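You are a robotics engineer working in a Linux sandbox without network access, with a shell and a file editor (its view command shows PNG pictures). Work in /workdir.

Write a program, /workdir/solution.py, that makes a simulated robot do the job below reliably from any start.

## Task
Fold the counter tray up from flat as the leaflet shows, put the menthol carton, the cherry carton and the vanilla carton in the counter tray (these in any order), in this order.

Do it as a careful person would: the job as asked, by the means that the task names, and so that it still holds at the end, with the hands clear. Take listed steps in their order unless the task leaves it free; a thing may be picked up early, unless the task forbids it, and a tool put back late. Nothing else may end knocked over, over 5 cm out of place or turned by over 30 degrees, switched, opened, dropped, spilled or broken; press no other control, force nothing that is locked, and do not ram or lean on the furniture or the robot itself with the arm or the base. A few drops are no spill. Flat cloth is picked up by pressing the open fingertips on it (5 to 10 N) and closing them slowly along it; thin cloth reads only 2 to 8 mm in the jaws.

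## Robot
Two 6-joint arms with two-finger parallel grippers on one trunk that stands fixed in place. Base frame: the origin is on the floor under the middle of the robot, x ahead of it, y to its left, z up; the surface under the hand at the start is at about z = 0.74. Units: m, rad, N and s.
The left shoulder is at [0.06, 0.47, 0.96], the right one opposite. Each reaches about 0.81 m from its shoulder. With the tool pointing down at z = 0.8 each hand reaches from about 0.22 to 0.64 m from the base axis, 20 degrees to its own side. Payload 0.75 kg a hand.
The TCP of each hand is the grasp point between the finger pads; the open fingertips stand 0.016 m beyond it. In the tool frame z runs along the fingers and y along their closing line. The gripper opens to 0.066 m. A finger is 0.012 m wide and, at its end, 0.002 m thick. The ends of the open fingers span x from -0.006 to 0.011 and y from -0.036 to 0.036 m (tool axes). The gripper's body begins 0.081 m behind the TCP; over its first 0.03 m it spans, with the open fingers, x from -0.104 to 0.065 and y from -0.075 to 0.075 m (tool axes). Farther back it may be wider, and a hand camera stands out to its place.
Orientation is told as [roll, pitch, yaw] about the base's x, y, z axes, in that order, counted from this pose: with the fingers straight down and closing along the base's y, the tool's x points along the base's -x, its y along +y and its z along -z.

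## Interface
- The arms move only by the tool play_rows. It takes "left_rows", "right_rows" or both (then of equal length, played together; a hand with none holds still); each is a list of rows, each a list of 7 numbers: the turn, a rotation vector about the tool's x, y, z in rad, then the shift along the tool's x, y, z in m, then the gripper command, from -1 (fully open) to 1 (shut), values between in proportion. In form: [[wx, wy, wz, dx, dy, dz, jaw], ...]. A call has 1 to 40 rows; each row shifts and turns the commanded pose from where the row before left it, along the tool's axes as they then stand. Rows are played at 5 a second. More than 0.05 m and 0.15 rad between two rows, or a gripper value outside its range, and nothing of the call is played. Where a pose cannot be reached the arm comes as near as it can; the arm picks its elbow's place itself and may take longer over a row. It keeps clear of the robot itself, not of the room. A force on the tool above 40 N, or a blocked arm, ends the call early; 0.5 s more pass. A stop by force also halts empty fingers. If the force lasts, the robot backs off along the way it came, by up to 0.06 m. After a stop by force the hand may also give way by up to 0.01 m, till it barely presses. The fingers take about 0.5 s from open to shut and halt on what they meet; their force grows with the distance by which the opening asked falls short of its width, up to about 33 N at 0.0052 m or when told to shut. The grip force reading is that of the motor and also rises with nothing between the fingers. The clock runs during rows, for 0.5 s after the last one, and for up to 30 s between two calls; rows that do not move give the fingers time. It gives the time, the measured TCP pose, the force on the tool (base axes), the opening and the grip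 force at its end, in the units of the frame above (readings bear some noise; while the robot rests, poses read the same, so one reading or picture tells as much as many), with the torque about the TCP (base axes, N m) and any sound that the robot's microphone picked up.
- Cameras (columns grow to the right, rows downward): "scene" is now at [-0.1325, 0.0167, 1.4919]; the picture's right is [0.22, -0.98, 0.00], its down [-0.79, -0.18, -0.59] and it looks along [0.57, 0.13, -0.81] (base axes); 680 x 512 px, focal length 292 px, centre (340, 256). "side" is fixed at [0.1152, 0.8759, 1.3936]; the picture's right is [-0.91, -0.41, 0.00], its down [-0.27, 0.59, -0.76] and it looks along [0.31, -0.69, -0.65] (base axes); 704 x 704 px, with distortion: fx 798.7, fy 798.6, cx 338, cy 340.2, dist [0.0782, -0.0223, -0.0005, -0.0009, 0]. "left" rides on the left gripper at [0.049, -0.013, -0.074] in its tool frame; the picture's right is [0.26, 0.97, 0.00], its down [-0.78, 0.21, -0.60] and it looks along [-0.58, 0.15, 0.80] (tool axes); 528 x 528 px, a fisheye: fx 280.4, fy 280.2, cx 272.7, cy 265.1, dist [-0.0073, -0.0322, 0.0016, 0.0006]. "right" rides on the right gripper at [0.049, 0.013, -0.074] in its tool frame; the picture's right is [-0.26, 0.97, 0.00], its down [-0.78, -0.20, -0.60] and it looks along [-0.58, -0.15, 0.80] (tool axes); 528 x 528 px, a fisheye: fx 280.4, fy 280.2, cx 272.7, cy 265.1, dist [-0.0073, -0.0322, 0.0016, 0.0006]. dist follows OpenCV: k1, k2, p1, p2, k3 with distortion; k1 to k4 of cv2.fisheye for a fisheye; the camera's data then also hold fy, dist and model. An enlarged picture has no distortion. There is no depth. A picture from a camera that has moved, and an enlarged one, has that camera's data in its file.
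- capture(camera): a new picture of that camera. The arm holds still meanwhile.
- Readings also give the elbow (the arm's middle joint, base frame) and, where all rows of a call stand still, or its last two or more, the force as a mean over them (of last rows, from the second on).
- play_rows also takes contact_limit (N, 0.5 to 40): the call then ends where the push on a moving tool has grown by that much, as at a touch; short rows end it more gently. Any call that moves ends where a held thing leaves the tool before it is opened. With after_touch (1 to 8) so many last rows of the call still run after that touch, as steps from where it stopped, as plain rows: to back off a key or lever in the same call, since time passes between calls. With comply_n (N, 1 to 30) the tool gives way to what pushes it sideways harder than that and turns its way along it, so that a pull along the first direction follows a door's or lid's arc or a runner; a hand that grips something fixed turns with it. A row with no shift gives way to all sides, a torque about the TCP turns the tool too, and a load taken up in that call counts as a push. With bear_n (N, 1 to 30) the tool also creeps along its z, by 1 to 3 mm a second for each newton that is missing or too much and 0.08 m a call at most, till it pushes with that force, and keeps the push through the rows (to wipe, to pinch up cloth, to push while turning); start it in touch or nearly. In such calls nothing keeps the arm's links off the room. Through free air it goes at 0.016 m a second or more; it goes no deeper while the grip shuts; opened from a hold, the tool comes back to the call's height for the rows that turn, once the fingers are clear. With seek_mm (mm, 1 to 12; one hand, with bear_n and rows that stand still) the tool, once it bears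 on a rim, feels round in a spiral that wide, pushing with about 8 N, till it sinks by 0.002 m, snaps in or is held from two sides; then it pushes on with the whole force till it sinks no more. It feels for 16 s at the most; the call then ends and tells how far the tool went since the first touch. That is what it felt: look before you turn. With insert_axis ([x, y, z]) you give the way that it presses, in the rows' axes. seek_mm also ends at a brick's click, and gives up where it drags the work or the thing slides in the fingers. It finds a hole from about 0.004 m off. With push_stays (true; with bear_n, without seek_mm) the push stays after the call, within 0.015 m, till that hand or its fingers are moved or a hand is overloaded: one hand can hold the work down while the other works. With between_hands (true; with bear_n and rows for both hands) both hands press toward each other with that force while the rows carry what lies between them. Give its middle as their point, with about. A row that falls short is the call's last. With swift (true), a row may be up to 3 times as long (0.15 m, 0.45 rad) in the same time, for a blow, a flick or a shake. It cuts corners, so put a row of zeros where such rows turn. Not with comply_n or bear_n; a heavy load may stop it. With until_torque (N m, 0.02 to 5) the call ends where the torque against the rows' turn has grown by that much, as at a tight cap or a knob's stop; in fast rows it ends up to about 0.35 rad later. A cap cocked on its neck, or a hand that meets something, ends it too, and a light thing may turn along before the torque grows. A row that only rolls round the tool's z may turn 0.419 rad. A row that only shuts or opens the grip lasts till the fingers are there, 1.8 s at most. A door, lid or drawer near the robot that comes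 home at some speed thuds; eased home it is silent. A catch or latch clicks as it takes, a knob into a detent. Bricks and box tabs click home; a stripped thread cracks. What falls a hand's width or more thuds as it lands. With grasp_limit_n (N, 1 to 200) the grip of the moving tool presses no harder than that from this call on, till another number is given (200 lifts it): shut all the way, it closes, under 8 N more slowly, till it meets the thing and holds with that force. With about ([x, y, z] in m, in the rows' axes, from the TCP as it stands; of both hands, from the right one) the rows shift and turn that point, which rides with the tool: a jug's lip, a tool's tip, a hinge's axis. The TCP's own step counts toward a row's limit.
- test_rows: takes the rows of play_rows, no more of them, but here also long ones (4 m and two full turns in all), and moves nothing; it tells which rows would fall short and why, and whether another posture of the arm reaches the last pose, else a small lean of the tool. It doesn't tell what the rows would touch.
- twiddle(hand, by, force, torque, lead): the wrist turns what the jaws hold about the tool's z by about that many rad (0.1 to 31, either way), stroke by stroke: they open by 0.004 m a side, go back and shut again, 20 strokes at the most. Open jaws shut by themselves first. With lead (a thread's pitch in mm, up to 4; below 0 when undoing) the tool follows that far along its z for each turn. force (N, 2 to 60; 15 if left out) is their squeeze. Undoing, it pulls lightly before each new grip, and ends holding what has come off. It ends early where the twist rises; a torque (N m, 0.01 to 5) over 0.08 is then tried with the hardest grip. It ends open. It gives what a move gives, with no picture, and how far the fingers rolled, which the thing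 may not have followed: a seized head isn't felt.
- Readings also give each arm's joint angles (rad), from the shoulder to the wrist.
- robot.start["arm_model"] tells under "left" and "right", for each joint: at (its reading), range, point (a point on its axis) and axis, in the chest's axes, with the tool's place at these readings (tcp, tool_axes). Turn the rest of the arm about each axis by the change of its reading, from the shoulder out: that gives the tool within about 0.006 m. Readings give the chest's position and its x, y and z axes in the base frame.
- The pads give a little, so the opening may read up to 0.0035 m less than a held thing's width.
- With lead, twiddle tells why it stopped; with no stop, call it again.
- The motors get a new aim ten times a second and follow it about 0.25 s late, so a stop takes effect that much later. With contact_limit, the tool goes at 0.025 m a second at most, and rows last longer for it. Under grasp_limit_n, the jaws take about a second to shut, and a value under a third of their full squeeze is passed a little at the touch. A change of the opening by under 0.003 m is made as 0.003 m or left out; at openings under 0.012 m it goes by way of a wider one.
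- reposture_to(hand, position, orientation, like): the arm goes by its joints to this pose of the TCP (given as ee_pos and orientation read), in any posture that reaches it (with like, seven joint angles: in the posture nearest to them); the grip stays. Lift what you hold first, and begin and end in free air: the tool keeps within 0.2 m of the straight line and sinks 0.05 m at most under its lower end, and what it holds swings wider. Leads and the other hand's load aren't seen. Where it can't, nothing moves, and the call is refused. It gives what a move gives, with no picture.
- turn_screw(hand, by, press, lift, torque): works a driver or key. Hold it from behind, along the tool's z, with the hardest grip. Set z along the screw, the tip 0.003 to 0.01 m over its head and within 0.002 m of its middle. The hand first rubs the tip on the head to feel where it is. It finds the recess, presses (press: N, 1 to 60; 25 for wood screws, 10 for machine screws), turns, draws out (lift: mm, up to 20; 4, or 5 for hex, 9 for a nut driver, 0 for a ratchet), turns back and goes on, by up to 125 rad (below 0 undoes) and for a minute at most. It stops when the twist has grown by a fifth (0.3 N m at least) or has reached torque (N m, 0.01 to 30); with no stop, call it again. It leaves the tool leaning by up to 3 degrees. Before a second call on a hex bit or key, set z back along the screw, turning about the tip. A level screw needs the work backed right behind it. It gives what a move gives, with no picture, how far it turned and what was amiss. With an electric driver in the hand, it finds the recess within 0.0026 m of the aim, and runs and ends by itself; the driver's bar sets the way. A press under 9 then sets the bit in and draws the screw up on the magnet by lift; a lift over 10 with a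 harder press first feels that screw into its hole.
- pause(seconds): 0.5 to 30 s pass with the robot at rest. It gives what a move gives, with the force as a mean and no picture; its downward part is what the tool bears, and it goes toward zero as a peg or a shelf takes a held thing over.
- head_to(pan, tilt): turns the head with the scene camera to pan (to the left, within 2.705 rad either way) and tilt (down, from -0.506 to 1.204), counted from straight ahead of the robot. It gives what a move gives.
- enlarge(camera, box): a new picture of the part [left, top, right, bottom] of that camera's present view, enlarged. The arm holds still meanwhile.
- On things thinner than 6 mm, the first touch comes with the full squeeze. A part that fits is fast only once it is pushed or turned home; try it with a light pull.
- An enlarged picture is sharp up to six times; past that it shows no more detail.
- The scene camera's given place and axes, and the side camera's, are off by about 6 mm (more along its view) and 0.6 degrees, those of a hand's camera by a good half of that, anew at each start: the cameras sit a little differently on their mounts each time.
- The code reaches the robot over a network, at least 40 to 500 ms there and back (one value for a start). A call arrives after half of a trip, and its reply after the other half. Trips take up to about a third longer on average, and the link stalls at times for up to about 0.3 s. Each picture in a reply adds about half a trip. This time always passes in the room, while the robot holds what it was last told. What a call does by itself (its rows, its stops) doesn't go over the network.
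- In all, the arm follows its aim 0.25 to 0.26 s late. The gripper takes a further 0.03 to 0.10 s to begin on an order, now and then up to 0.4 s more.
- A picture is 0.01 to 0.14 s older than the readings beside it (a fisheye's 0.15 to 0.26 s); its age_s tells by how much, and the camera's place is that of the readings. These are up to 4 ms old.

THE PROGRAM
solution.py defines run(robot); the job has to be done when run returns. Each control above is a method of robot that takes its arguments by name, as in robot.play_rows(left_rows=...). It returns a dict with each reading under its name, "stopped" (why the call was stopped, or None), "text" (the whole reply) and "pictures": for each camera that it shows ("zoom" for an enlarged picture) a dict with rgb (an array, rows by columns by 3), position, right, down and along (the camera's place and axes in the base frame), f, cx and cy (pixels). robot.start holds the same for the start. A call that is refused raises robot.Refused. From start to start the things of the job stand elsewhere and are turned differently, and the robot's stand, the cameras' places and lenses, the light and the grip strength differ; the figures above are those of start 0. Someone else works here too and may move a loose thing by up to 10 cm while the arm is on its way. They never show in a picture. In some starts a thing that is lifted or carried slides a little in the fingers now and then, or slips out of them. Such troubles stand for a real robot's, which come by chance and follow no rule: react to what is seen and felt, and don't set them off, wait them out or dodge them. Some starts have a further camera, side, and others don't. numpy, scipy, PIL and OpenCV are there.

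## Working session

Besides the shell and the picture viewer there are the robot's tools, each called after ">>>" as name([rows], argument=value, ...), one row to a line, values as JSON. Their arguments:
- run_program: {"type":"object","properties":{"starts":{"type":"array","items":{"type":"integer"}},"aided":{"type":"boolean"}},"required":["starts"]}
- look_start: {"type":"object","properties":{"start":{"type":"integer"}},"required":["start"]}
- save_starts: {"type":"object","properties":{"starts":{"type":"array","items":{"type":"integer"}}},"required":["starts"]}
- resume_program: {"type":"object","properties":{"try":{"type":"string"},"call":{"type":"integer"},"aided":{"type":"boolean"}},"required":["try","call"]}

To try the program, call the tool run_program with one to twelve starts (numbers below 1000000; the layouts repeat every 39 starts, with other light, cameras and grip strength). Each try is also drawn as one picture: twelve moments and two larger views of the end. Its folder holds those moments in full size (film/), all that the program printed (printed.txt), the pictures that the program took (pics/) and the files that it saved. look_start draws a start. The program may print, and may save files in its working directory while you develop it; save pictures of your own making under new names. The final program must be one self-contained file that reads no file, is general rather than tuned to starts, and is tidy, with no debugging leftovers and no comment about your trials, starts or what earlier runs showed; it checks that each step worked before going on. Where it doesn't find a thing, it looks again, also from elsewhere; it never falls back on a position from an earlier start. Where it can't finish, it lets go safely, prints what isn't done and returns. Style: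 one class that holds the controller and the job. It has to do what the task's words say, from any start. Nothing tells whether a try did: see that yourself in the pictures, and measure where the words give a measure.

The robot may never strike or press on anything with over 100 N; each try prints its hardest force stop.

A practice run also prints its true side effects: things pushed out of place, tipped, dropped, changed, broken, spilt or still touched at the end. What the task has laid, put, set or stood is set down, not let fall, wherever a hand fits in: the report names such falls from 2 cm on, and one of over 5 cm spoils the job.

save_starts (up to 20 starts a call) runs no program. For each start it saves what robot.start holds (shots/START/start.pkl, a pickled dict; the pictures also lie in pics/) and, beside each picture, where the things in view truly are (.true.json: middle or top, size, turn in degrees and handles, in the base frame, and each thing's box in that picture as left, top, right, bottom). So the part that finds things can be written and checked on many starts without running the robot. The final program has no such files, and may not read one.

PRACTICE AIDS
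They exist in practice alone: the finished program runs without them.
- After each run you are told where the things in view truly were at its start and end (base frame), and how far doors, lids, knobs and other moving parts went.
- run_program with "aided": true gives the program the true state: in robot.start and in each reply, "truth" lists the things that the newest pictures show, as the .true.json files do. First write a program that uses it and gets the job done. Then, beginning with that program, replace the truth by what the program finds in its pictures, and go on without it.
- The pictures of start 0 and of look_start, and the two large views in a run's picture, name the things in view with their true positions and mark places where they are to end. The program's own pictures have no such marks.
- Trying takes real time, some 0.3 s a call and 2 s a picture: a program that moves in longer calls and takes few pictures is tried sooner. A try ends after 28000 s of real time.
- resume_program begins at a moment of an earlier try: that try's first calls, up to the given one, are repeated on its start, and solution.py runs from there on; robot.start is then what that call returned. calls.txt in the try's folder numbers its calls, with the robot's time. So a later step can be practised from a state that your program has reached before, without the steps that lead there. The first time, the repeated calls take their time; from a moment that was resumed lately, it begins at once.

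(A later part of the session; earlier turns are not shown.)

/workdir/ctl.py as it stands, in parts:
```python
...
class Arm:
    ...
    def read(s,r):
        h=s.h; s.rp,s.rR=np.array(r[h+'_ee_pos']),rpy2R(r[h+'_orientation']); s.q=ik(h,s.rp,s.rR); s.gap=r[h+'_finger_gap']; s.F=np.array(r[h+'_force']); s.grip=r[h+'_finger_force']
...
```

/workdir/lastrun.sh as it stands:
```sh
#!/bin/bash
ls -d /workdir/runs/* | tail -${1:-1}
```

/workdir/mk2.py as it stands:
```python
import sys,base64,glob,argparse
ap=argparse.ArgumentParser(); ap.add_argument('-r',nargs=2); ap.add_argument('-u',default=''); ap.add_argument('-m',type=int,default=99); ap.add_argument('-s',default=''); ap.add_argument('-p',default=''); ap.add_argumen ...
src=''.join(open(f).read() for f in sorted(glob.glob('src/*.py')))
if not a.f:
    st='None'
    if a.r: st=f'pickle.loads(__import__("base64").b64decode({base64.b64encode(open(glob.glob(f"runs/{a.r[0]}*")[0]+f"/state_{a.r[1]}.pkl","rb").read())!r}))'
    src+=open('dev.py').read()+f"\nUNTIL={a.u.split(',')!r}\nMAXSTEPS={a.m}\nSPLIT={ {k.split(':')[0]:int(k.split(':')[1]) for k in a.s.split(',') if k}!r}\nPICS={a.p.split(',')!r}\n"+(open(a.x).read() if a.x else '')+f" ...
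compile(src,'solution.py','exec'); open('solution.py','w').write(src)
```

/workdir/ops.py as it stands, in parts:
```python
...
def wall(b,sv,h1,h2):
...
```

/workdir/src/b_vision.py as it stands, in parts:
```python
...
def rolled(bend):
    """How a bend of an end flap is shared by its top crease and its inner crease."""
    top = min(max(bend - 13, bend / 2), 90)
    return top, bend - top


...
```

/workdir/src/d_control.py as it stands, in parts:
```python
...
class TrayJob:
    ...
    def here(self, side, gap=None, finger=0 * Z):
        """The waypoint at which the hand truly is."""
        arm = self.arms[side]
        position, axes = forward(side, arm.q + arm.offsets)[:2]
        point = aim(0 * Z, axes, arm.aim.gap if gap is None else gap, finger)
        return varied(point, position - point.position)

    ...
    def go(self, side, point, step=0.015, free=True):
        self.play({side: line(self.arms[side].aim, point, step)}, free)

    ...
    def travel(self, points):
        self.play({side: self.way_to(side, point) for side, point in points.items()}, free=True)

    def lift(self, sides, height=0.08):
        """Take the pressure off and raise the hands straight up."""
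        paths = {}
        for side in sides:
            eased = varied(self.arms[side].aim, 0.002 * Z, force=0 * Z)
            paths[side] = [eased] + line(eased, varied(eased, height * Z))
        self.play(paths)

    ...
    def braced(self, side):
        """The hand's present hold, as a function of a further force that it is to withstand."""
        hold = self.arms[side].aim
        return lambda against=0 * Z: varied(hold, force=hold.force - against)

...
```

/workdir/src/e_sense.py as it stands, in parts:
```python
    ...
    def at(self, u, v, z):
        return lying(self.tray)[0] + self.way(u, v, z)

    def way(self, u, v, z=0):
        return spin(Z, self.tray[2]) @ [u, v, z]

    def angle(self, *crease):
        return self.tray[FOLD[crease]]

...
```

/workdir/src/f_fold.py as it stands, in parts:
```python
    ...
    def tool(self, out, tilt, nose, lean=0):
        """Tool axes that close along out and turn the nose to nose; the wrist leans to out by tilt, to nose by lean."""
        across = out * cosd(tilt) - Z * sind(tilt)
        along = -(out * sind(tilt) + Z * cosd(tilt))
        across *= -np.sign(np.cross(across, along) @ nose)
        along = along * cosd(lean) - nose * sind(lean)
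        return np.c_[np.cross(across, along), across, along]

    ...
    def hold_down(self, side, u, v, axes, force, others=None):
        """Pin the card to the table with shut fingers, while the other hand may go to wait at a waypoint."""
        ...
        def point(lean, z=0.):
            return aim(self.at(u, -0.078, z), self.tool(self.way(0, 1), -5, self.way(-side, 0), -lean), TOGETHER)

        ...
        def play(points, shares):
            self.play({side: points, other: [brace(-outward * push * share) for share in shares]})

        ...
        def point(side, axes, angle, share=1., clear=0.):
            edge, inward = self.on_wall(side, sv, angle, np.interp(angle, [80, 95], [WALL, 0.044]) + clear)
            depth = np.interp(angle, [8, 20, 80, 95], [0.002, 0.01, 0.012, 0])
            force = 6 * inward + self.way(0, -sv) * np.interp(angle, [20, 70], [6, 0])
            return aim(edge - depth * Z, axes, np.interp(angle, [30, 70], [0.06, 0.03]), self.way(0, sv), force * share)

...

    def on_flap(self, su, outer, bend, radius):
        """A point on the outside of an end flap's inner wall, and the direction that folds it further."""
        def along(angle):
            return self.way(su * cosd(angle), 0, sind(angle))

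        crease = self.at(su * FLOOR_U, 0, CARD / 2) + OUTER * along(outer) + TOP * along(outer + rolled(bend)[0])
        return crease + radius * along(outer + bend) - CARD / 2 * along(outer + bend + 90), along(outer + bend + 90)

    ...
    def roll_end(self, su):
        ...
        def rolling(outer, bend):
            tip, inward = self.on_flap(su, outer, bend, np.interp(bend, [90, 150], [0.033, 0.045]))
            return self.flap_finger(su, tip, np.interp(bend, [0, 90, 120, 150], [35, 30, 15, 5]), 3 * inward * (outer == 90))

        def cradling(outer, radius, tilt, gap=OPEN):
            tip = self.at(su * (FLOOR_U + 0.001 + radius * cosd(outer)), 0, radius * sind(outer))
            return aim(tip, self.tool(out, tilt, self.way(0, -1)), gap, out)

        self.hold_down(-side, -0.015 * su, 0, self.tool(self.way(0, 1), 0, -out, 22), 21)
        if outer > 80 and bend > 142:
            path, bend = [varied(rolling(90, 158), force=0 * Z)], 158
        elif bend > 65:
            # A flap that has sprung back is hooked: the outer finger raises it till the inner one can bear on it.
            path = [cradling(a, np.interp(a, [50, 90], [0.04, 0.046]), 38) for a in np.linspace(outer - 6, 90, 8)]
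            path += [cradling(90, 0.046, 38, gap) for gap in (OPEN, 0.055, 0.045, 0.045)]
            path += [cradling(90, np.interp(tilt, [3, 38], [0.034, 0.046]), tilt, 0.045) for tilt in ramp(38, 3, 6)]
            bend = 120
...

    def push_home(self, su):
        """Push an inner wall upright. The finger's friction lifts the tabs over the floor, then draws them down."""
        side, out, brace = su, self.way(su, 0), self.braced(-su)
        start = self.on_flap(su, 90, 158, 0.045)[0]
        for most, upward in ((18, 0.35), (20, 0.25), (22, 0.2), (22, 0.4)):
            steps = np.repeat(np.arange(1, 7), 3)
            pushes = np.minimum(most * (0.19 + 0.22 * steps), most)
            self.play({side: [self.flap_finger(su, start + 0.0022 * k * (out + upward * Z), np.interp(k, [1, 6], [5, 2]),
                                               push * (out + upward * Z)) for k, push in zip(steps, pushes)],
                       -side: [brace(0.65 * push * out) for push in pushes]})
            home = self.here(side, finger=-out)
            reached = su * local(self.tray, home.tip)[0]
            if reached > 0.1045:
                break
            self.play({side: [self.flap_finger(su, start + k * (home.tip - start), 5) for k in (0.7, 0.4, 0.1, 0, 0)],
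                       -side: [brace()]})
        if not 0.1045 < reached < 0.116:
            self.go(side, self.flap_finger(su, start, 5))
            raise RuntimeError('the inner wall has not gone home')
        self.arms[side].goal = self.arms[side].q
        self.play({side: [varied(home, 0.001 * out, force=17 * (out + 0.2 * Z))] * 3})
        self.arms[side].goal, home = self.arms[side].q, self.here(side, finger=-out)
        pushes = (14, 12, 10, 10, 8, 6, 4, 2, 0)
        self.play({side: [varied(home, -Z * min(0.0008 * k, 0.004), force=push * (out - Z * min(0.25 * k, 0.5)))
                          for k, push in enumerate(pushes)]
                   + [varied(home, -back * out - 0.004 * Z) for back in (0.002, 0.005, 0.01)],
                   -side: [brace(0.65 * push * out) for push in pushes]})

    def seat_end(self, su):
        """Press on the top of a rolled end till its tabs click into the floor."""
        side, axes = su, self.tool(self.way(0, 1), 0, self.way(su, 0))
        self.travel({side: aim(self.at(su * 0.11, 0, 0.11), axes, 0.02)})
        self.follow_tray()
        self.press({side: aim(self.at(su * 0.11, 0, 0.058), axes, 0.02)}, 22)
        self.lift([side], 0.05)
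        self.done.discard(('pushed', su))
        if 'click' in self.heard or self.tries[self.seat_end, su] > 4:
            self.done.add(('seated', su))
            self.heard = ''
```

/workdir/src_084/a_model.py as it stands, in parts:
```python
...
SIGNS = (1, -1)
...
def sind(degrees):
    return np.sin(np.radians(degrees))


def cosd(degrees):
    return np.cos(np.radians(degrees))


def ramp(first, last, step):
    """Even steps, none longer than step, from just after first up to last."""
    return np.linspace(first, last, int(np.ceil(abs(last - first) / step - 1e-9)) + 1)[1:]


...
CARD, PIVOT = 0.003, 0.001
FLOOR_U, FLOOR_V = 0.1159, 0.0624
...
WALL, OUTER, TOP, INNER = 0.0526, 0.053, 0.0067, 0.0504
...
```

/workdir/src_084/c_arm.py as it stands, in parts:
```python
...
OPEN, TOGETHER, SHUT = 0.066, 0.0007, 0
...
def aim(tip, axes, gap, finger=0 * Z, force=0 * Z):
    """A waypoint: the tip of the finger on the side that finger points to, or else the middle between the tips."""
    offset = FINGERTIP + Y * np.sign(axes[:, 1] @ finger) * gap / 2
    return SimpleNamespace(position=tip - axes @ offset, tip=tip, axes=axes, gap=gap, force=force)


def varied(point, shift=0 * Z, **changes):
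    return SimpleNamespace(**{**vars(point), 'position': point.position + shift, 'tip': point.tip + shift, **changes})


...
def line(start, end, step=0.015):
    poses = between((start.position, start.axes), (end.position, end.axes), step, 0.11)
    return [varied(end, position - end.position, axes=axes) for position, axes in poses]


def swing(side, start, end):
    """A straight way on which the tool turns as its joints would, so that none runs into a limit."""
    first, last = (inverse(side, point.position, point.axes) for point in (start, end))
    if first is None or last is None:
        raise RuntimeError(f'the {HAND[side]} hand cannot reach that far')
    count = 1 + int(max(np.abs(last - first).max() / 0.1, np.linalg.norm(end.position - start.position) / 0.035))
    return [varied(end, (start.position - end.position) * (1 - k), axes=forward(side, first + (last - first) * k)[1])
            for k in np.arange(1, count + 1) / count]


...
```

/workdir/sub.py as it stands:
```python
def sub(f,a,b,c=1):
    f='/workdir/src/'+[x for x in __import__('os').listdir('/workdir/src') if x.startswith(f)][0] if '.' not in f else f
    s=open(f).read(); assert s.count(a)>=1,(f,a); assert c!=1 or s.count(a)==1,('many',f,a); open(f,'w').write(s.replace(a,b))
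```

```bash
cd /workdir; cp -r src src_088
python3 - <<'E'
import re
s=open('src/f_fold.py').read()
a=s.index('    def push_home(self, su):'); b=s.index('    def seat_end(self, su):')
s=s[:a]+'''    def push_home(self, su):
        """Pinch an inner wall upright. The hand rocks on its outer finger, so that the inner one lifts the tabs along."""
        side, out, arm = su, self.way(su, 0), self.arms[su]
        corner = self.at(su * (FLOOR_U + PIVOT), 0, OUTER + PIVOT)

        def pinching(gap, tilt, squeeze=0., force=0 * Z):
            axes = self.tool(out, tilt, self.way(0, -1))
            return varied(aim(corner + 0.035 * axes[:, 2], axes, gap, out, force), gap=max(gap - squeeze, SHUT))

        tip = pinching(0.033, -12).tip - 0.033 * self.tool(out, -12, self.way(0, -1))[:, 1] * np.sign(self.tool(out, -12, self.way(0, -1))[:, 1] @ out)
        first = arm.aim
        self.play({side: [aim(first.tip + k * (tip - first.tip), self.tool(out, 5 - 17 * k, self.way(0, -1)), 0.06 - 0.027 * k, -out, first.force)
                          for k in ramp(0, 1, 1 / 6)]})
        self.play({side: [pinching(0.033 - 0.024 * k, -12 + 13 * k, 0.006) for k in (0, 0, *ramp(0, 1, 1 / 12), 1, 1)]})
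        if arm.gap > 0.012:
            raise RuntimeError('the inner wall has not gone home')
        arm.goal, home = arm.q, self.here(side)
        self.play({side: [varied(home, gap=SHUT, force=-Z * f) for f in (5, 10, 14)]})
        self.play({side: [varied(home, gap=g, force=-Z * 14) for g in (0.004, 0.004, 0.008, 0.008, 0.012, 0.012)]})
        self.play({side: [varied(home, -0.004 * Z, gap=g) for g in (0.02, 0.03)]})

'''+s[b:]
s=s.replace("self.hold_down(-side, -0.015 * su, 0, self.tool(self.way(0, 1), 0, -out, 22), 21)","self.hold_down(-side, -0.045 * su, 0, self.tool(self.way(0, 1), 0, -out, 22), 18)")
open('src/f_fold.py','w').write(s)
E
python3 mk2.py -r 088_start20 424 -m 2 -s push_home:2
```

```text
(no output)
```

>>> resume_program(try="088_start20", call=424, aided=true)

```text
start 20: the program ran to its end; ended at 905 s after 62 calls; force stops 0; side effects: none; picture: runs/089_start20/film.png
truly, at the start (base frame, m): counter tray middle [0.301, 0.021, 0.741], turned 60.0 degrees; menthol carton middle [0.364, 0.279, 0.762], turned -142.0 degrees; counter tray inside top [0.297, 0.023, 0.743], turned 60.0 degrees; cherry carton middle [0.393, -0.432, 0.762], turned -140.0 degrees; vanilla carton middle [0.499, -0.185, 0.762], turned 112.0 degrees; counter tray right outer wall middle [0.371, 0.145, 0.741], turned to 0.0 degrees (shut 90.0, open 0.0); counter tray right wall top middle [0.386, 0.171, 0.741], turned to 0.0 degrees (shut 90.0, open 0.0); counter tray right front ear middle [0.445, 0.099, 0.741], turned to 0.0 degrees (shut 90.0, open 0.0); counter tray right back ear middle [0.295, 0.185, 0.741], turned to 0.0 degrees (shut 90.0, open 0.0); counter tray front wall middle [0.377, -0.023, 0.741], turned to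 0.0 degrees (shut 90.0, open 0.0); counter tray back wall middle [0.224, 0.065, 0.741], turned to 0.0 degrees (shut 90.0, open 0.0); counter tray right inner wall middle [0.401, 0.196, 0.741], turned to 0.0 degrees (shut 90.0, open 0.0); counter tray left outer wall middle [0.23, -0.102, 0.741], turned to 0.0 degrees (shut 90.0, open 0.0); counter tray left front ear middle [0.307, -0.143, 0.741], turned to 0.0 degrees (shut 90.0, open 0.0); counter tray left back ear middle [0.156, -0.057, 0.741], turned to 0.0 degrees (shut 90.0, open 0.0); counter tray left wall top middle [0.215, -0.128, 0.741], turned to 0.0 degrees (shut 90.0, open 0.0)
truly, at the end (base frame, m): counter tray middle [0.397, -0.015, 0.741], turned 89.0 degrees; menthol carton middle [0.367, 0.332, 0.762], turned -179.0 degrees; counter tray inside top [0.393, -0.015, 0.743], turned 89.0 degrees; cherry carton middle [0.393, -0.432, 0.762], turned -140.0 degrees; vanilla carton middle [0.53, -0.269, 0.762], turned 1.0 degrees; counter tray left inner wall middle [0.393, -0.217, 0.742], turned to -0.0 degrees (shut 90.0, open 0.0); counter tray left wall top middle [0.394, -0.187, 0.742], turned to 0.3 degrees (shut 90.0, open 0.0); counter tray left outer wall middle [0.394, -0.158, 0.742], turned to 0.2 degrees (shut 90.0, open 0.0); counter tray left back ear middle [0.359, -0.13, 0.768], turned to 83.1 degrees (shut 90.0, open 0.0); counter tray left front ear middle [0.43, -0.13, 0.768], turned to 87.1 degrees (shut 90.0, open 0.0); counter tray right wall top middle [0.4, 0.098, 0.795], turned to 90.3 degrees (shut 90.0, open 0.0); counter tray right outer wall middle [0.4, 0.101, 0.768], turned to 89.4 degrees (shut 90.0, open 0.0); counter tray right back ear middle [0.365, 0.098, 0.768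], turned to 89.5 degrees (shut 90.0, open 0.0); counter tray right inner wall middle [0.4, 0.094, 0.768], turned to 88.9 degrees (shut 90.0, open 0.0); counter tray right front ear middle [0.435, 0.097, 0.768], turned to 89.5 degrees (shut 90.0, open 0.0)
truly, parts that move: counter tray right outer wall turns from 90 (shut) to 0 (open) degrees: 0 at the start, -2.4 to 90.5 on the way, 89.4 at the end; counter tray right wall top turns from 90 (shut) to 0 (open) degrees: 0 at the start, -0.7 to 99.2 on the way, 90.3 at the end; counter tray right front ear turns from 90 (shut) to 0 (open) degrees: 0 at the start, -49.9 to 164.9 on the way, 89.5 at the end; counter tray right back ear turns from 90 (shut) to 0 (open) degrees: 0 at the start, -57.1 to 161.3 on the way, 89.5 at the end; counter tray front wall turns from 90 (shut) to 0 (open) degrees: 0 at the start, 0 to 152.5 on the way, 88.1 at the end; counter tray back wall turns from 90 (shut) to 0 (open) degrees: 0 at the start, 0 to 154.6 on the way, 87.8 at the end; counter tray right inner wall turns from 90 (shut) to 0 (open) degrees: 0 at the start, -0.3 to 107.6 on the way, 88.9 at the end; counter tray left outer wall turns from 90 (shut) to 0 (open) degrees: 0 at the start, -0.1 to 2.2 on the way, 0.2 at the end
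```

```bash
cd /workdir; cat lg.sh; ./lg.sh
```

```text
#!/bin/bash
cat $(./lastrun.sh ${1:-1} | head -1)/log.txt | grep -v 'press<\|^  look.*True\|travel<' | sed -E 's/ [lr][bf]e=8[0-9](\.[0-9])?//g' | cut -c1-200
MARK 424
 LOOK 429 True (401.7,-9.8,88.4) bw=87.2 fw=89.4 row=34.8 rwt=4.9 | true (399,-10,89,t0) bw=88 fw=88 row=38
STEP 429 t=812 real=6 ('roll_end', 1)
  438 go<roll_end l@[207,0,48] e[ 0.2  0.3 -0.3] F[-6,3,4] g60 
  439 roll_end<attempt l@[92,0,13] e[-0.7 -4.1  2.4] F[7,-10,-3] g60 (399,-10,89,t0) bw=87 fw=88 rbe=90 rfe=90 riw=55 row=90 rwt=99
  440 push_home<roll_end l@[92,0,13] e[-0.7 -1.1  1.6] F[-5,7,3] g52 (399,-10,89,t0) bw=87 fw=88 rfe=90 riw=60 row=89 rwt=98
  441 push_home<roll_end l@[92,0,13] e[-1.1 -0.6  0.2] F[-8,7,3] g43 (399,-9,89,t0) bw=87 fw=88 rfe=90 riw=61 row=89 rwt=98
  442 push_home<roll_end l@[92,0,13] e[-1.5 -0.7  0.9] F[-7,7,2] g34 (399,-9,89,t0) bw=87 fw=88 rfe=90 riw=60 row=89 rwt=98
  443 push_home<roll_end l@[124,0,20] e[ 2.4 -3.3  4.6] F[-2,7,-5] g28 (401,-10,88,t1) bw=87 fw=88 rbe=90 rfe=90 riw=68 row=90 rwt=91
   >> stopped in row 2 (left hand): the held thing left the tool; the commanded pose is now the measured one
  447 go_on<logged l@[123,0,20] e[ 0.3 -3.5  1.5] F[-3,4,5] g23 r@[-46,0,5] e[ 1.2 -1.  -0.3] F[-6,-9,17] g0 (400,-13,88,t0) bw=87 fw=88 rbe=90 rfe=90 riw=82 row=89 rwt=83
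  447 push_home<roll_end l@[123,0,20] e[ 0.3 -3.5  1.5] F[-3,4,5] g23 (400,-13,88,t0) bw=87 fw=88 rbe=90 rfe=90 riw=82 row=89 rwt=83
   >> stopped in row 2 (left hand): the held thing left the tool; the commanded pose is now the measured one
  451 go_on<logged l@[122,0,19] e[-1.1 -4.6  1.7] F[3,-6,0] g19 r@[-46,0,5] e[ 1.3 -0.6 -0.2] F[10,9,5] g0 (399,-14,89,t0) bw=87 fw=88 rfe=90 riw=91 row=89 rwt=78
  451 push_home<roll_end l@[122,0,19] e[-1.1 -4.6  1.7] F[3,-6,0] g19 (399,-14,89,t0) bw=87 fw=88 rfe=90 riw=91 row=89 rwt=78
   >> stopped in row 2 (left hand): the held thing left the tool; the commanded pose is now the measured one
  455 go_on<logged l@[120,0,19] e[-2.9 -3.3 -0.5] F[-2,2,2] g15 r@[-46,0,5] e[ 0.5 -0.2 -0.3] F[-1,-3,14] g0 (399,-16,89,t0) bw=87 fw=88 rbe=90 rfe=90 riw=108 row=90 rwt=70
  455 push_home<roll_end l@[120,0,19] e[-2.9 -3.3 -0.5] F[-2,2,2] g15 (399,-16,89,t0) bw=87 fw=88 rbe=90 rfe=90 riw=108 row=90 rwt=70
   >> stopped in row 2 (left hand): the held thing left the tool; the commanded pose is now the measured one
  459 go_on<logged l@[119,0,19] e[-1.4 -5.3  1.6] F[-3,2,-5] g12 r@[-46,0,5] e[ 1.1  0.2 -0.2] F[4,4,14] g0 (399,-16,89,t0) bw=87 fw=88 rbe=90 rfe=90 riw=102 row=90 rwt=78
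  459 push_home<roll_end l@[119,0,19] e[-1.4 -5.3  1.6] F[-3,2,-5] g12 (399,-16,89,t0) bw=87 fw=88 rbe=90 rfe=90 riw=102 row=90 rwt=78
  460 push_home<roll_end l@[118,0,19] e[-0.6 -6.1  1.7] F[9,-11,0] g9 (399,-16,89,t0) bw=87 fw=88 rbe=90 rfe=90 riw=103 row=90 rwt=78
  461 push_home<roll_end l@[116,0,19] e[-1.1 -6.9  1.5] F[10,-13,0] g8 (398,-16,89,t0) bw=87 fw=88 rbe=90 rfe=90 riw=104 row=90 rwt=77
  462 push_home<roll_end l@[116,0,19] e[-1.4 -7.   1.8] F[9,-13,0] g8 (398,-16,89,t0) bw=87 fw=88 rbe=90 rfe=90 riw=104 row=90 rwt=77
  463 push_home<roll_end l@[105,1,21] e[-0.1 -0.1 -0.1] F[4,-2,13] g8 (398,-16,89,t0) bw=87 fw=88 rbe=90 rfe=90 riw=104 row=90 rwt=77
  464 push_home<roll_end l@[105,1,21] e[-0.1 -0.1 -0.1] F[-3,5,12] g8 (398,-16,89,t0) bw=87 fw=88 rbe=90 rfe=90 riw=104 row=90 rwt=77
  465 push_home<roll_end l@[105,1,21] e[-0.1 -0.1 -0.1] F[0,1,0] g8 (398,-16,89,t0) bw=87 fw=88 rbe=90 rfe=90 riw=104 row=90 rwt=77
  466 push_home<roll_end l@[105,1,21] e[-0.1 -0.1 -0.1] F[0,0,0] g8 (398,-16,89,t0) bw=87 fw=88 rbe=90 rfe=90 riw=104 row=90 rwt=77
  467 push_home<roll_end l@[105,1,21] e[-0.1 -0.1 -0.1] F[-1,-1,-1] g12 (398,-16,89,t0) bw=87 fw=88 rbe=90 rfe=90 riw=102 row=90 rwt=77
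  468 push_home<roll_end l@[105,1,17] e[-0.5  0.4 -2. ] F[-2,2,2] g30 (398,-16,89,t0) bw=87 fw=88 rbe=90 rfe=90 riw=102 row=90 rwt=77
  469 lift<roll_end l@[105,1,99] e[ 1.  -2.4  0.4] F[-1,0,-4] g30 r@[-46,0,87] e[ 0.1  0.5 -2.3] F[0,0,-6] g0 (398,-17,89,t0) bw=87 fw=88 rbe=90 rfe=90 riw=102 row=90 rwt=77
MARK 469
 LOOK 474 True (400.6,-17.0,88.5) bw=85.6 fw=89.2 rfe=90.2 row=89.0 rwt=91.7 riw=78.8 | true (398,-17,89,t0) bw=87 fw=88 rbe=90 rfe=90 riw=102 row=90 rwt=77
STEP 474 t=880 real=45 ('seat_end', 1)
   >> heard: click, click
  481 lift<seat_end l@[110,-2,110] e[ 1.4 -0.1  2.7] F[0,0,-5] g20 (397,-15,89,t0) bw=88 fw=88 rbe=90 rfe=90 riw=89 row=89 rwt=90
MARK 481
 LOOK 486 True (400.2,-15.3,88.4) bw=86.8 fw=89.3 rfe=90.2 row=89.0 rwt=90.8 riw=78.2 | true (397,-15,89,t0) bw=88 fw=88 rbe=90 rfe=90 riw=89 row=89 rwt=90
STEP 486 t=904 real=56 ('raise_end', -1)
```

```bash
cd /workdir; python3 - <<'E'
from sub import sub
sub('c_', '''def swing(side, start, end):''', '''def blend(start, end, step):
    """A straight way on which the opening changes evenly too."""
    path = line(start, end, step)
    return [varied(point, gap=gap) for point, gap in zip(path, np.linspace(start.gap, end.gap, len(path) + 1)[1:])]


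def swing(side, start, end):''')
s=open('src/f_fold.py').read()
a=s.index('    def on_flap(self, su'); b=s.index('    def seat_end(self, su):')
s=s[:a]+'''    def on_flap(self, su, outer, bend):
        """A waypoint for the inner finger on an end flap's inner wall, which is bent that far from the outer wall."""
        def along(angle):
            return self.way(su * cosd(angle), 0, sind(angle))

        out, inward = along(0), along(outer + bend + 90)
        crease = self.at(su * FLOOR_U, 0, CARD / 2) + OUTER * along(outer) + TOP * along(outer + rolled(bend)[0])
        tip = crease + np.interp(bend, [90, 150], [0.033, 0.045]) * along(outer + bend) - CARD / 2 * inward + PIVOT * out
        axes = self.tool(out, np.interp(bend, [0, 90, 120, 150], [35, 30, 15, 5]), self.way(0, -1))
        return aim(tip, axes, 0.06, -out, 3 * inward * (outer == 90))

    def behind_flap(self, su, outer, radius, tilt, gap):
        """A waypoint for the outer finger on an end flap's outer wall: its tip, or its pad if the wrist leans inward."""
        out, off = self.way(su, 0), PIVOT + (OUTER - radius) * max(-sind(tilt), 0)
        tip = self.at(su * (FLOOR_U + off + radius * cosd(outer)), 0, radius * sind(outer))
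        return aim(tip, self.tool(out, tilt, self.way(0, -1)), gap, out)

    def roll_end(self, su):
        """Pin the floor, roll an end flap over the ears from wherever it stands, and pinch its inner wall home."""
        side, out = su, self.way(su, 0)
        outer, bend = self.angle('outer', su), max(self.angle('top', su) + self.angle('inner', su) - 8, 0)
        self.hold_down(-side, -0.045 * su, 0, self.tool(self.way(0, 1), 0, -out, 22), 18)
        if outer > 80 and bend > 135:
            path = [varied(self.behind_flap(su, 90, 0.019, -12, 0.046), 0.004 * out)]
        elif bend > 65:
            # A flap that has sprung back is hooked, so each finger takes one of its two walls.
            path = [self.behind_flap(su, a, 0.044, min(110 - a, 55), 0.042) for a in ramp(outer - 14, 90, 6)]
        else:
            path = [varied(self.on_flap(su, outer - 4, bend), 0.01 * out)]
            path += [self.on_flap(su, a, bend) for a in ramp(outer - 6, 90, 8)]
            path += [self.on_flap(su, 90, b) for b in (*ramp(bend, 120, 10), *ramp(120, 158, 6.5))]
        self.travel({side: varied(path[0], -0.07 * path[0].axes[:, 2])})
        self.go(side, path[0])
        self.play({side: path})
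        self.pinch_home(su)
        self.lift(SIGNS)
        self.done.add(('pushed', su))

    def pinch_home(self, su):
        """Pinch an inner wall upright. The hand rocks on its outer finger, so that the inner one lifts the tabs along."""
        side, arm, out, brace = su, self.arms[su], self.way(su, 0), self.braced(-su)
        for _ in range(3):
            start, end = self.behind_flap(su, 90, 0.019, -12, 0.033), self.behind_flap(su, 90, 0.019, 1, 0.008)
            self.play({side: blend(arm.aim, start, 0.004)})
            self.play({side: [varied(point, gap=point.gap - 0.004) for point in blend(start, end, 0.001)]
                       + [varied(end, gap=SHUT)] * 3})
            if arm.gap < 0.011:
                break
        if not 0.005 < arm.gap < 0.011:
            raise RuntimeError('the inner wall has not gone home')
        # The inner finger bears on while the jaws open, and draws the tabs down into their slots.
        arm.goal, home = arm.q, self.here(side, arm.gap, -out)
        pushes = (5, 10, 12, 12, 12, 12, 10, 8, 6, 4, 2, 0)
        drops = np.interp(range(len(pushes)), [3, 8], [0, 1])
        gaps = np.interp(range(len(pushes)), [1, 6], [arm.gap - 0.003, 0.024])
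        self.play({side: [aim(home.tip - 0.004 * drop * Z, home.axes, gap, -out, push * (out - 0.5 * drop * Z))
                          for push, drop, gap in zip(pushes, drops, gaps)],
                   -side: [brace(0.5 * push * out) for push in pushes]})
        self.go(side, varied(arm.aim, -0.007 * out), 0.003, free=False)

'''+s[b:]
open('src/f_fold.py','w').write(s)
E
grep -n "def rolled" -A6 src/b_vision.py; python3 mk2.py -r 088_start11 431 -m 5
```

```text
112:def rolled(bend):
113-    """How a bend of an end flap is shared by its top crease and its inner crease."""
114-    top = min(max(bend - 13, bend / 2), 90)
115-    return top, bend - top
116-
117-
118-def fold_options(state):
```

>>> resume_program(try="088_start11", call=431, aided=true)

```text
start 11: the program ran to its end; ended at 1085 s after 89 calls; force stops 0; side effects: none; picture: runs/090_start11/film.png
truly, at the start (base frame, m): counter tray middle [0.532, 0.048, 0.741], turned 86.0 degrees; menthol carton middle [0.61, 0.351, 0.762], turned -54.0 degrees; counter tray inside top [0.528, 0.049, 0.743], turned 86.0 degrees; cherry carton middle [0.426, -0.292, 0.762], turned -79.0 degrees; vanilla carton middle [0.327, -0.181, 0.762], turned 29.0 degrees; counter tray right back ear middle [0.456, 0.194, 0.741], turned to 0.0 degrees (shut 90.0, open 0.0); counter tray back wall middle [0.444, 0.055, 0.741], turned to 0.0 degrees (shut 90.0, open 0.0); counter tray right outer wall middle [0.543, 0.19, 0.741], turned to 0.0 degrees (shut 90.0, open 0.0); counter tray right wall top middle [0.545, 0.22, 0.741], turned to 0.0 degrees (shut 90.0, open 0.0); counter tray right inner wall middle [0.547, 0.249, 0.741], turned to 0.0 degrees (shut 90.0, open 0.0); counter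 tray left back ear middle [0.436, -0.085, 0.741], turned to 0.0 degrees (shut 90.0, open 0.0); counter tray right front ear middle [0.629, 0.181, 0.741], turned to 0.0 degrees (shut 90.0, open 0.0); counter tray front wall middle [0.62, 0.042, 0.741], turned to 0.0 degrees (shut 90.0, open 0.0); counter tray left outer wall middle [0.522, -0.094, 0.741], turned to 0.0 degrees (shut 90.0, open 0.0); counter tray left wall top middle [0.52, -0.124, 0.741], turned to 0.0 degrees (shut 90.0, open 0.0); counter tray left inner wall middle [0.518, -0.153, 0.741], turned to 0.0 degrees (shut 90.0, open 0.0)
truly, at the end (base frame, m): counter tray middle [0.388, -0.016, 0.741], turned 88.0 degrees; menthol carton middle [0.61, 0.351, 0.762], turned -54.0 degrees; counter tray inside top [0.384, -0.016, 0.743], turned 88.0 degrees; cherry carton middle [0.4, -0.33, 0.762], turned 179.0 degrees; vanilla carton middle [0.32, -0.421, 0.762], turned -1.0 degrees; counter tray left wall top middle [0.383, -0.129, 0.794], turned to 93.4 degrees (shut 90.0, open 0.0); counter tray left outer wall middle [0.383, -0.132, 0.768], turned to 89.5 degrees (shut 90.0, open 0.0); counter tray left back ear middle [0.349, -0.127, 0.767], turned to 89.5 degrees (shut 90.0, open 0.0); counter tray left inner wall middle [0.383, -0.125, 0.768], turned to 85.8 degrees (shut 90.0, open 0.0); counter tray left front ear middle [0.418, -0.13, 0.767], turned to 89.5 degrees (shut 90.0, open 0.0); counter tray right wall top middle [0.393, 0.097, 0.794], turned to 91.2 degrees (shut 90.0, open 0.0); counter tray right outer wall middle [0.393, 0.1, 0.768], turned to 89.5 degrees (shut 90.0, open 0.0); counter tray right back ear middle [0.358, 0.098, 0.767], turned to 89.5 degrees (shut 90.0, open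 0.0); counter tray right inner wall middle [0.393, 0.093, 0.768], turned to 88.0 degrees (shut 90.0, open 0.0); counter tray right front ear middle [0.428, 0.095, 0.767], turned to 89.5 degrees (shut 90.0, open 0.0)
truly, parts that move: counter tray right back ear turns from 90 (shut) to 0 (open) degrees: 0 at the start, -53.6 to 163.3 on the way, 89.5 at the end; counter tray back wall turns from 90 (shut) to 0 (open) degrees: 0 at the start, 0 to 153.6 on the way, 89.3 at the end; counter tray right outer wall turns from 90 (shut) to 0 (open) degrees: 0 at the start, -0.1 to 90.4 on the way, 89.5 at the end; counter tray right wall top turns from 90 (shut) to 0 (open) degrees: 0 at the start, 0 to 99.3 on the way, 91.2 at the end; counter tray right inner wall turns from 90 (shut) to 0 (open) degrees: 0 at the start, -0.1 to 109.4 on the way, 88 at the end; counter tray left back ear turns from 90 (shut) to 0 (open) degrees: 0 at the start, -53.6 to 163.1 on the way, 89.5 at the end; counter tray right front ear turns from 90 (shut) to 0 (open) degrees: 0 at the start, -47.8 to 167 on the way, 89.5 at the end; counter tray front wall turns from 90 (shut) to 0 (open) degrees: 0 at the start, 0 to 152.2 on the way, 89.3 at the end
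```

```bash
cd /workdir; ./lg.sh | sed -E 's/ [lr][bf]e=90(\.[0-9])?//g' | grep -v 'raise_end<\|grip_wall\|release_wall\|<raise_end\|MARK'
```

```text
 LOOK 436 True (395.8,-12.5,88.3) bw=88.3 fw=88.8 row=35.4 riw=4.8 | true (385,-15,88,t0) bw=89 fw=87 row=38
STEP 436 t=896 real=4 ('roll_end', 1)
  445 go<roll_end l@[207,0,48] e[-1.4  1.  -2. ] F[-6,4,4] g60 
  446 roll_end<attempt l@[92,0,13] e[ 2.  -3.4  4.3] F[7,-9,-2] g61 (385,-15,88,t0) bw=88 fw=87 riw=54 row=90 rwt=99
  447 pinch_home<roll_end l@[124,0,19] e[ 0.4 -2.7  2. ] F[-8,8,3] g33 (385,-15,88,t0) bw=88 fw=87 riw=59 row=89 rwt=98
  448 pinch_home<roll_end l@[117,0,19] e[ 0.9 -2.2  0.3] F[9,-11,-7] g9 (385,-15,88,t0) bw=88 fw=87 riw=109 row=90 rwt=71
  449 pinch_home<roll_end l@[106,-1,15] e[ 2.2 -2.6  3.1] F[6,-6,-5] g24 r@[-45,0,5] e[ 1.1 -0.9 -0.6] F[-1,2,16] g0 (386,-15,87,t0) bw=88 fw=87 riw=100 row=90 rwt=79
  450 go<pinch_home l@[99,-1,15] e[ 1.  -1.  -0.7] F[-8,9,2] g24 (386,-15,87,t0) bw=88 fw=87 riw=100 row=90 rwt=79
  451 lift<roll_end l@[99,-1,97] e[-0.1 -1.7 -0.9] F[0,2,-6] g24 r@[-45,0,87] e[ 1.4 -0.4  0. ] F[-2,-2,-5] g0 (385,-16,87,t0) bw=88 fw=87 riw=100 row=90 rwt=79
 LOOK 456 True (396.4,-13.6,87.7) bw=86.9 fw=88.3 row=89.8 rwt=92.4 riw=78.7 | true (385,-16,87,t0) bw=88 fw=87 riw=100 row=90 rwt=79
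STEP 456 t=943 real=25 ('seat_end', 1)
   >> heard: click, click
  463 lift<seat_end l@[109,0,110] e[-0.4  0.4 -1.1] F[-1,1,-5] g20 (385,-15,87,t0) bw=88 fw=88 riw=88 row=89 rwt=91
 LOOK 468 True (396.4,-13.2,87.8) bw=87.4 fw=89.4 row=89.6 rwt=94.0 riw=79.1 | true (385,-15,87,t0) bw=88 fw=88 riw=88 row=89 rwt=91
STEP 468 t=968 real=35 ('raise_end', -1)
 LOOK 487 True (401.0,-10.9,88.1) bw=88.4 fw=89.5 row=89.5 rwt=91.0 riw=78.4 low=35.6 lwt=2.8 liw=4.2 | true (390,-13,88,t0) bw=89 fw=88 low=38 riw=88 row=90 rwt=91
STEP 487 t=1008 real=54 ('roll_end', -1)
  496 go<roll_end r@[-207,0,49] e[3.1 1.3 6.1] F[-6,-2,15] g58 
  497 roll_end<attempt r@[-92,0,13] e[-1.1  1.8 -1. ] F[7,12,-1] g61 (390,-13,88,t0) bw=89 fw=88 liw=58 low=90 lwt=99 riw=88 row=90 rwt=91
  498 pinch_home<roll_end r@[-124,0,19] e[-1.5  0.2 -3.4] F[-6,-7,3] g33 (390,-14,88,t0) bw=89 fw=88 liw=61 low=89 lwt=98 riw=88 row=90 rwt=91
  499 pinch_home<roll_end r@[-117,0,19] e[-1.8  0.1 -5.5] F[9,11,-6] g9 (390,-14,88,t0) bw=89 fw=88 liw=108 low=90 lwt=72 riw=88 row=90 rwt=91
   >> heard: click, click
  500 pinch_home<roll_end r@[-108,2,10] e[1.1 0.7 1. ] F[-1,-1,-3] g25 l@[46,-1,6] e[ 0.   0.2 -0.4] F[-2,0,14] g0 (389,-14,88,t0) bw=89 fw=89 liw=98 low=90 lwt=81 riw=88 r
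  501 go<pinch_home r@[-101,2,10] e[-2.2 -2.6 -5.5] F[-6,-7,3] g25 (389,-14,88,t0) bw=89 fw=89 liw=98 low=90 lwt=81 riw=88 row=90 rwt=91
  502 lift<roll_end l@[46,-1,88] e[ 0.7  0.6 -1.8] F[-1,1,-5] g0 r@[-101,2,92] e[-2.  -0.8 -6. ] F[-1,-1,-5] g25 (389,-13,88,t0) bw=89 fw=89 liw=98 low=90 lwt=81 riw=88 row
 LOOK 507 True (400.4,-10.2,88.1) bw=88.4 fw=90.8 row=90.6 rwt=92.8 riw=78.8 low=88.9 lwt=91.1 liw=78.3 | true (389,-13,88,t0) bw=89 fw=89 liw=98 low=90 lwt=81 riw=88 row=9
STEP 507 t=1057 real=77 ('seat_end', -1)
  515 lift<seat_end r@[-109,2,110] e[-0.4 -1.  -1. ] F[-1,-1,-5] g20 (388,-16,88,t0) bw=89 fw=89 liw=86 low=90 lwt=93 riw=88 row=90 rwt=91
 LOOK 520 True (399.5,-12.8,88.0) bw=88.6 fw=90.8 row=90.7 rwt=94.1 riw=78.9 low=88.8 lwt=92.8 liw=78.8 | true (388,-16,88,t0) bw=89 fw=89 liw=86 low=90 lwt=93 riw=88 row=9
  cartons m(620,354,128) c(414,-326,1) v(334,-417,1) unseen [] stand [ 70.6 -14.8  72.6  26.4] bench [395.   0.  90.]
STEP 520 t=1084 real=88 ('put_in', 'menthol')
```

```bash
cd /workdir; python3 - <<'E'
from sub import sub
sub('f_', "return aim(tip, axes, 0.06, -out, 3 * inward * (outer == 90))", "return aim(tip, axes, np.interp(outer, [45, 90], [0.025, 0.06]), -out, 3 * inward * (outer == 90))")
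sub('g_', "(self.bench, (0.275, 0.07))", "(self.bench, (0.3, 0.07))")
E
grep -n "^MARK\|^STEP" runs/088_start65/log.txt | sed -n '/roll_end., -1/,$p' | cut -c1-70 | tr '\n' ';'; python3 mk2.py -r 088_start20 456 -m 2 -s roll_end:3
```

```text
382:STEP 455 t=844 real=528 ('roll_end', -1);395:MARK 469;398:STEP 474 t=887 real=558 ('roll_end', -1);412:MARK 488;415:STEP 493 t=928 real=585 ('roll_end', -1);430:MARK 507;433:STEP 512 t=969 real=612 ('roll_end', -1);447:MARK 526;450:STEP 531 t=1009 real=638 ('fold_ear', -1, -1);467:MARK 548;470:STEP 553 t=1051 real=661 ('raise_end', -1);485:MARK 567;488:STEP 572 t=1088 real=686 ('roll_end', -1);503:MARK 586;506:STEP 591 t=1129 real=709 ('move_tray',);513:MARK 598;515:STEP 603 t=1154 real=723 ('roll_end', -1);530:MARK 617;533:STEP 622 t=1193 real=745 ('roll_end', -1);548:MARK 636;551:STEP 641 t=1232 real=767 ('roll_end', -1);566:MARK 655;569:STEP 660 t=1272 real=789 ('move_tray',);576:MARK 667;579:STEP 672 t=1295 real=801 ('roll_end', -1);
```

>>> resume_program(try="088_start20", call=456, aided=true)

```text
start 20: the program ran to its end; ended at 944 s after 41 calls; force stops 1, the hardest at 40 N; side effects: none; picture: runs/091_start20/film.png
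truly, at the start (base frame, m): counter tray middle [0.301, 0.021, 0.741], turned 60.0 degrees; menthol carton middle [0.364, 0.279, 0.762], turned -142.0 degrees; counter tray inside top [0.297, 0.023, 0.743], turned 60.0 degrees; cherry carton middle [0.393, -0.432, 0.762], turned -140.0 degrees; vanilla carton middle [0.499, -0.185, 0.762], turned 112.0 degrees; counter tray right outer wall middle [0.371, 0.145, 0.741], turned to 0.0 degrees (shut 90.0, open 0.0); counter tray right wall top middle [0.386, 0.171, 0.741], turned to 0.0 degrees (shut 90.0, open 0.0); counter tray right front ear middle [0.445, 0.099, 0.741], turned to 0.0 degrees (shut 90.0, open 0.0); counter tray right back ear middle [0.295, 0.185, 0.741], turned to 0.0 degrees (shut 90.0, open 0.0); counter tray front wall middle [0.377, -0.023, 0.741], turned to 0.0 degrees (shut 90.0, open 0.0); counter tray back wall middle [0.224, 0.065, 0.741], turned to 0.0 degrees (shut 90.0, open 0.0); counter tray right inner wall middle [0.401, 0.196, 0.741], turned to 0.0 degrees (shut 90.0, open 0.0); counter tray left outer wall middle [0.23, -0.102, 0.741], turned to 0.0 degrees (shut 90.0, open 0.0); counter tray left front ear middle [0.307, -0.143, 0.741], turned to 0.0 degrees (shut 90.0, open 0.0); counter tray left back ear middle [0.156, -0.057, 0.741], turned to 0.0 degrees (shut 90.0, open 0.0); counter tray left wall top middle [0.215, -0.128, 0.741], turned to 0.0 degrees (shut 90.0, open 0.0)
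truly, at the end (base frame, m): counter tray middle [0.4, 0.007, 0.741], turned 88.0 degrees; menthol carton middle [0.367, 0.332, 0.762], turned -179.0 degrees; counter tray inside top [0.396, 0.007, 0.743], turned 88.0 degrees; cherry carton middle [0.393, -0.432, 0.762], turned -140.0 degrees; vanilla carton middle [0.53, -0.269, 0.762], turned 1.0 degrees; counter tray left inner wall middle [0.394, -0.195, 0.742], turned to -0.0 degrees (shut 90.0, open 0.0); counter tray left wall top middle [0.395, -0.166, 0.742], turned to 0.3 degrees (shut 90.0, open 0.0); counter tray right wall top middle [0.403, 0.119, 0.794], turned to 92.0 degrees (shut 90.0, open 0.0); counter tray right outer wall middle [0.403, 0.123, 0.768], turned to 89.4 degrees (shut 90.0, open 0.0); counter tray right back ear middle [0.368, 0.12, 0.768], turned to 89.5 degrees (shut 90.0, open 0.0); counter tray left outer wall middle [0.396, -0.136, 0.742], turned to 0.0 degrees (shut 90.0, open 0.0); counter tray right inner wall middle [0.403, 0.116, 0.768], turned to 87.2 degrees (shut 90.0, open 0.0); counter tray left back ear middle [0.361, -0.108, 0.768], turned to 82.8 degrees (shut 90.0, open 0.0); counter tray right front ear middle [0.438, 0.118, 0.768], turned to 89.5 degrees (shut 90.0, open 0.0); counter tray left front ear middle [0.432, -0.108, 0.768], turned to 86.9 degrees (shut 90.0, open 0.0)
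truly, parts that move: counter tray right outer wall turns from 90 (shut) to 0 (open) degrees: 0 at the start, 0 to 90.4 on the way, 89.4 at the end; counter tray right wall top turns from 90 (shut) to 0 (open) degrees: 0 at the start, 0 to 99.2 on the way, 92 at the end; counter tray right front ear turns from 90 (shut) to 0 (open) degrees: 0 at the start, 0 to 89.8 on the way, 89.5 at the end; counter tray right back ear turns from 90 (shut) to 0 (open) degrees: 0 at the start, 0 to 89.8 on the way, 89.5 at the end; counter tray front wall turns from 90 (shut) to 0 (open) degrees: 0 at the start, 0 to 88.4 on the way, 88.1 at the end; counter tray back wall turns from 90 (shut) to 0 (open) degrees: 0 at the start, 0 to 88.4 on the way, 88 at the end; counter tray right inner wall turns from 90 (shut) to 0 (open) degrees: 0 at the start, 0 to 109.8 on the way, 87.2 at the end; counter tray left outer wall turns from 90 (shut) to 0 (open) degrees: 0 at the start, 0 to 0.6 on the way, 0 at the end
```

```bash
cd /workdir; ./lg.sh | sed -E 's/ [lr][bf]e=90(\.[0-9])?//g' | grep -v 'raise_end<\|grip_wall\|release_wall\|<raise_end\|MARK'
```

```text
 LOOK 461 True (402.4,7.3,88.6) bw=87.5 fw=89.3 row=48.6 rwt=74.3 riw=16.5 | true (400,7,89,t0) bw=88 fw=88 riw=37 row=49 rwt=54
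STEP 461 t=876 real=4 ('roll_end', 1)
  470 go<roll_end l@[151,0,28] e[ 0.8  2.  -0.2] F[-5,4,4] g42 
  471 roll_end<attempt l@[144,0,34] e[ 2.4 -1.6 -0.6] F[0,1,-4] g42 (400,7,89,t0) bw=88 fw=88 riw=38 row=53 rwt=57
  472 roll_end<attempt l@[133,0,41] e[ 2.6 -1.8  0. ] F[-1,2,-4] g42 (400,7,89,t0) bw=88 fw=88 riw=37 row=70 rwt=55
  473 roll_end<attempt l@[121,0,44] e[ 2.7 -1.7 -0.9] F[-7,7,1] g42 (400,7,89,t0) bw=88 fw=88 riw=38 row=86 rwt=56
  474 roll_end<attempt l@[117,0,44] e[ 2.3 -0.5 -0.6] F[-6,8,3] g42 (399,7,89,t0) bw=88 fw=88 riw=38 row=90 rwt=57
  475 pinch_home<roll_end l@[124,0,19] e[ 0.5 -3.4  1.7] F[-9,8,4] g33 (399,7,89,t0) bw=88 fw=88 riw=64 row=89 rwt=92
  476 pinch_home<roll_end l@[117,0,19] e[ 1.7 -2.   0.1] F[8,-8,-4] g8 (400,6,89,t0) bw=88 fw=88 riw=110 row=90 rwt=70
  477 pinch_home<roll_end l@[107,-2,15] e[ 1.9 -5.5  4.2] F[1,0,-4] g24 r@[-44,-2,5] e[ 0.4 -0.9 -0.5] F[-3,0,18] g0 (400,6,88,t0) bw=88 fw=88 riw=101 row=90 rwt=78
  478 go<pinch_home l@[100,-2,15] e[ 0.7 -4.2  1.4] F[-7,8,2] g24 (400,6,88,t0) bw=88 fw=88 riw=101 row=90 rwt=78
  479 lift<roll_end l@[100,-2,97] e[-0.5 -4.2  1.4] F[0,0,-5] g24 r@[-44,-2,87] e[ 2.2 -0.3 -1. ] F[-1,-2,-5] g0 (400,6,88,t0) bw=88 fw=88 riw=101 row=90 rwt=78
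 LOOK 484 True (402.8,5.9,88.1) bw=86.7 fw=89.3 row=89.1 rwt=91.2 riw=78.4 | true (400,6,88,t0) bw=88 fw=88 riw=101 row=90 rwt=78
STEP 484 t=921 real=25 ('seat_end', 1)
   >> heard: click, click
  492 lift<seat_end l@[108,0,110] e[ 1.1 -0.7  0.6] F[0,1,-5] g20 (400,7,88,t0) bw=88 fw=88 riw=87 row=89 rwt=92
 LOOK 497 True (402.4,6.6,88.1) bw=87.1 fw=89.2 row=89.1 rwt=90.9 riw=78.2 | true (400,7,88,t0) bw=88 fw=88 riw=87 row=89 rwt=92
STEP 497 t=944 real=34 ('raise_end', -1)
```

```bash
cd /workdir; grep "LOOK\|^STEP" runs/088_start65/log.txt | sed -n '/STEP 474/,/STEP 603/p' | sed 's/.*| true//' | cut -c1-130; echo; grep "LOOK\|^STEP" runs/088_start7/log.txt | sed -n '/STEP 609/,$p' | cut -c1-230 | head -12; python3 mk2.py -r 088_start65 488 -m 2 -s roll_end:3
```

```text
STEP 474 t=887 real=558 ('roll_end', -1)
 (383,45,77,t0) bw=89 fw=87 lbe=84 lfe=79 liw=38 low=31 lwt=55 rbe=90 rfe=90 riw=88 row=90 rwt=91
STEP 493 t=928 real=585 ('roll_end', -1)
 (389,59,77,t0) bw=89 fw=87 lbe=84 lfe=77 liw=38 low=26 lwt=55 rbe=90 rfe=90 riw=88 row=89 rwt=91
STEP 512 t=969 real=612 ('roll_end', -1)
 (392,61,77,t0) bw=89 fw=87 lbe=84 lfe=56 liw=38 low=8 lwt=54 rbe=90 rfe=90 riw=88 row=89 rwt=91
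STEP 531 t=1009 real=638 ('fold_ear', -1, -1)
 (393,61,75,t0) bw=89 fw=88 lbe=84 lfe=91 liw=32 low=15 lwt=44 rbe=90 rfe=90 riw=88 row=90 rwt=91
STEP 553 t=1051 real=661 ('raise_end', -1)
 (392,62,74,t0) bw=89 fw=88 lbe=84 lfe=91 liw=39 low=18 lwt=54 rbe=90 rfe=90 riw=88 row=90 rwt=91
STEP 572 t=1088 real=686 ('roll_end', -1)
 (398,77,74,t0) bw=89 fw=87 lbe=84 lfe=76 liw=39 low=23 lwt=55 rbe=90 rfe=90 riw=88 row=90 rwt=91
STEP 591 t=1129 real=709 ('move_tray',)
 (381,55,78,t0) bw=90 fw=87 lbe=84 lfe=77 liw=39 low=24 lwt=55 rbe=90 rfe=90 riw=88 row=89 rwt=91
STEP 603 t=1154 real=723 ('roll_end', -1)

STEP 609 t=1191 real=694 ('roll_end', -1)
 LOOK 631 True (399.6,-10.4,85.7) bw=87.9 fw=89.5 rbe=83.0 rfe=81.4 lbe=86.1 lfe=85.0 row=89.5 rwt=91.1 riw=78.3 low=51.2 lwt=82.0 liw=11.4 | true (397,1,86,t0) bw=88 fw=89 lbe=90 lfe=90 liw=89 low=89 lwt=90 rbe=85 rfe=87 riw=42 r
STEP 631 t=1240 real=721 ('roll_end', -1)
 LOOK 650 True (400.4,8.9,84.4) bw=87.8 fw=89.2 rbe=81.5 rfe=81.4 lbe=87.0 lfe=69.4 row=89.2 rwt=90.9 riw=78.3 low=11.4 lwt=78.7 liw=18.2 | true (397,21,85,t0) bw=88 fw=89 lbe=90 lfe=90 liw=89 low=89 lwt=90 rbe=69 rfe=86 riw=40 ro
STEP 650 t=1284 real=745 ('fold_ear', -1, -1)
 LOOK 672 True (403.0,19.6,75.8) bw=87.8 fw=89.2 rbe=80.4 rfe=81.0 lbe=87.2 lfe=70.8 row=88.6 rwt=88.6 riw=78.3 low=13.2 lwt=72.7 liw=25.3 | true (400,32,76,t0) bw=88 fw=89 lbe=90 lfe=90 liw=90 low=89 lwt=90 rbe=96 rfe=87 riw=41 r
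STEP 672 t=1327 real=767 ('move_tray',)
 LOOK 684 True (397.5,-1.0,89.8) bw=87.7 fw=89.4 rbe=81.2 rfe=81.4 lbe=87.1 lfe=96.2 row=89.3 rwt=91.0 riw=78.4 low=13.4 lwt=70.3 liw=26.9 | true (394,11,90,t0) bw=88 fw=89 lbe=90 lfe=90 liw=90 low=89 lwt=90 rbe=96 rfe=87 riw=41 r
STEP 684 t=1353 real=780 ('raise_end', -1)
 LOOK 703 True (400.7,-0.5,90.0) bw=87.8 fw=89.5 rbe=80.8 rfe=81.4 lbe=87.3 lfe=96.7 row=89.1 rwt=90.9 riw=78.3 low=13.9 lwt=72.4 liw=18.5 | true (398,12,91,t0) bw=88 fw=89 lbe=90 lfe=90 liw=90 low=89 lwt=90 rbe=96 rfe=87 riw=39 r
STEP 703 t=1391 real=801 ('raise_end', -1)
 LOOK 722 True (404.2,0.2,90.9) bw=88.0 fw=89.6 rbe=79.9 rfe=81.4 lbe=87.1 lfe=96.3 row=89.3 rwt=91.0 riw=78.3 low=12.2 lwt=63.3 liw=12.2 | true (401,12,91,t0) bw=88 fw=89 lbe=90 lfe=90 liw=90 low=90 lwt=90 rbe=96 rfe=87 riw=31 ro
```

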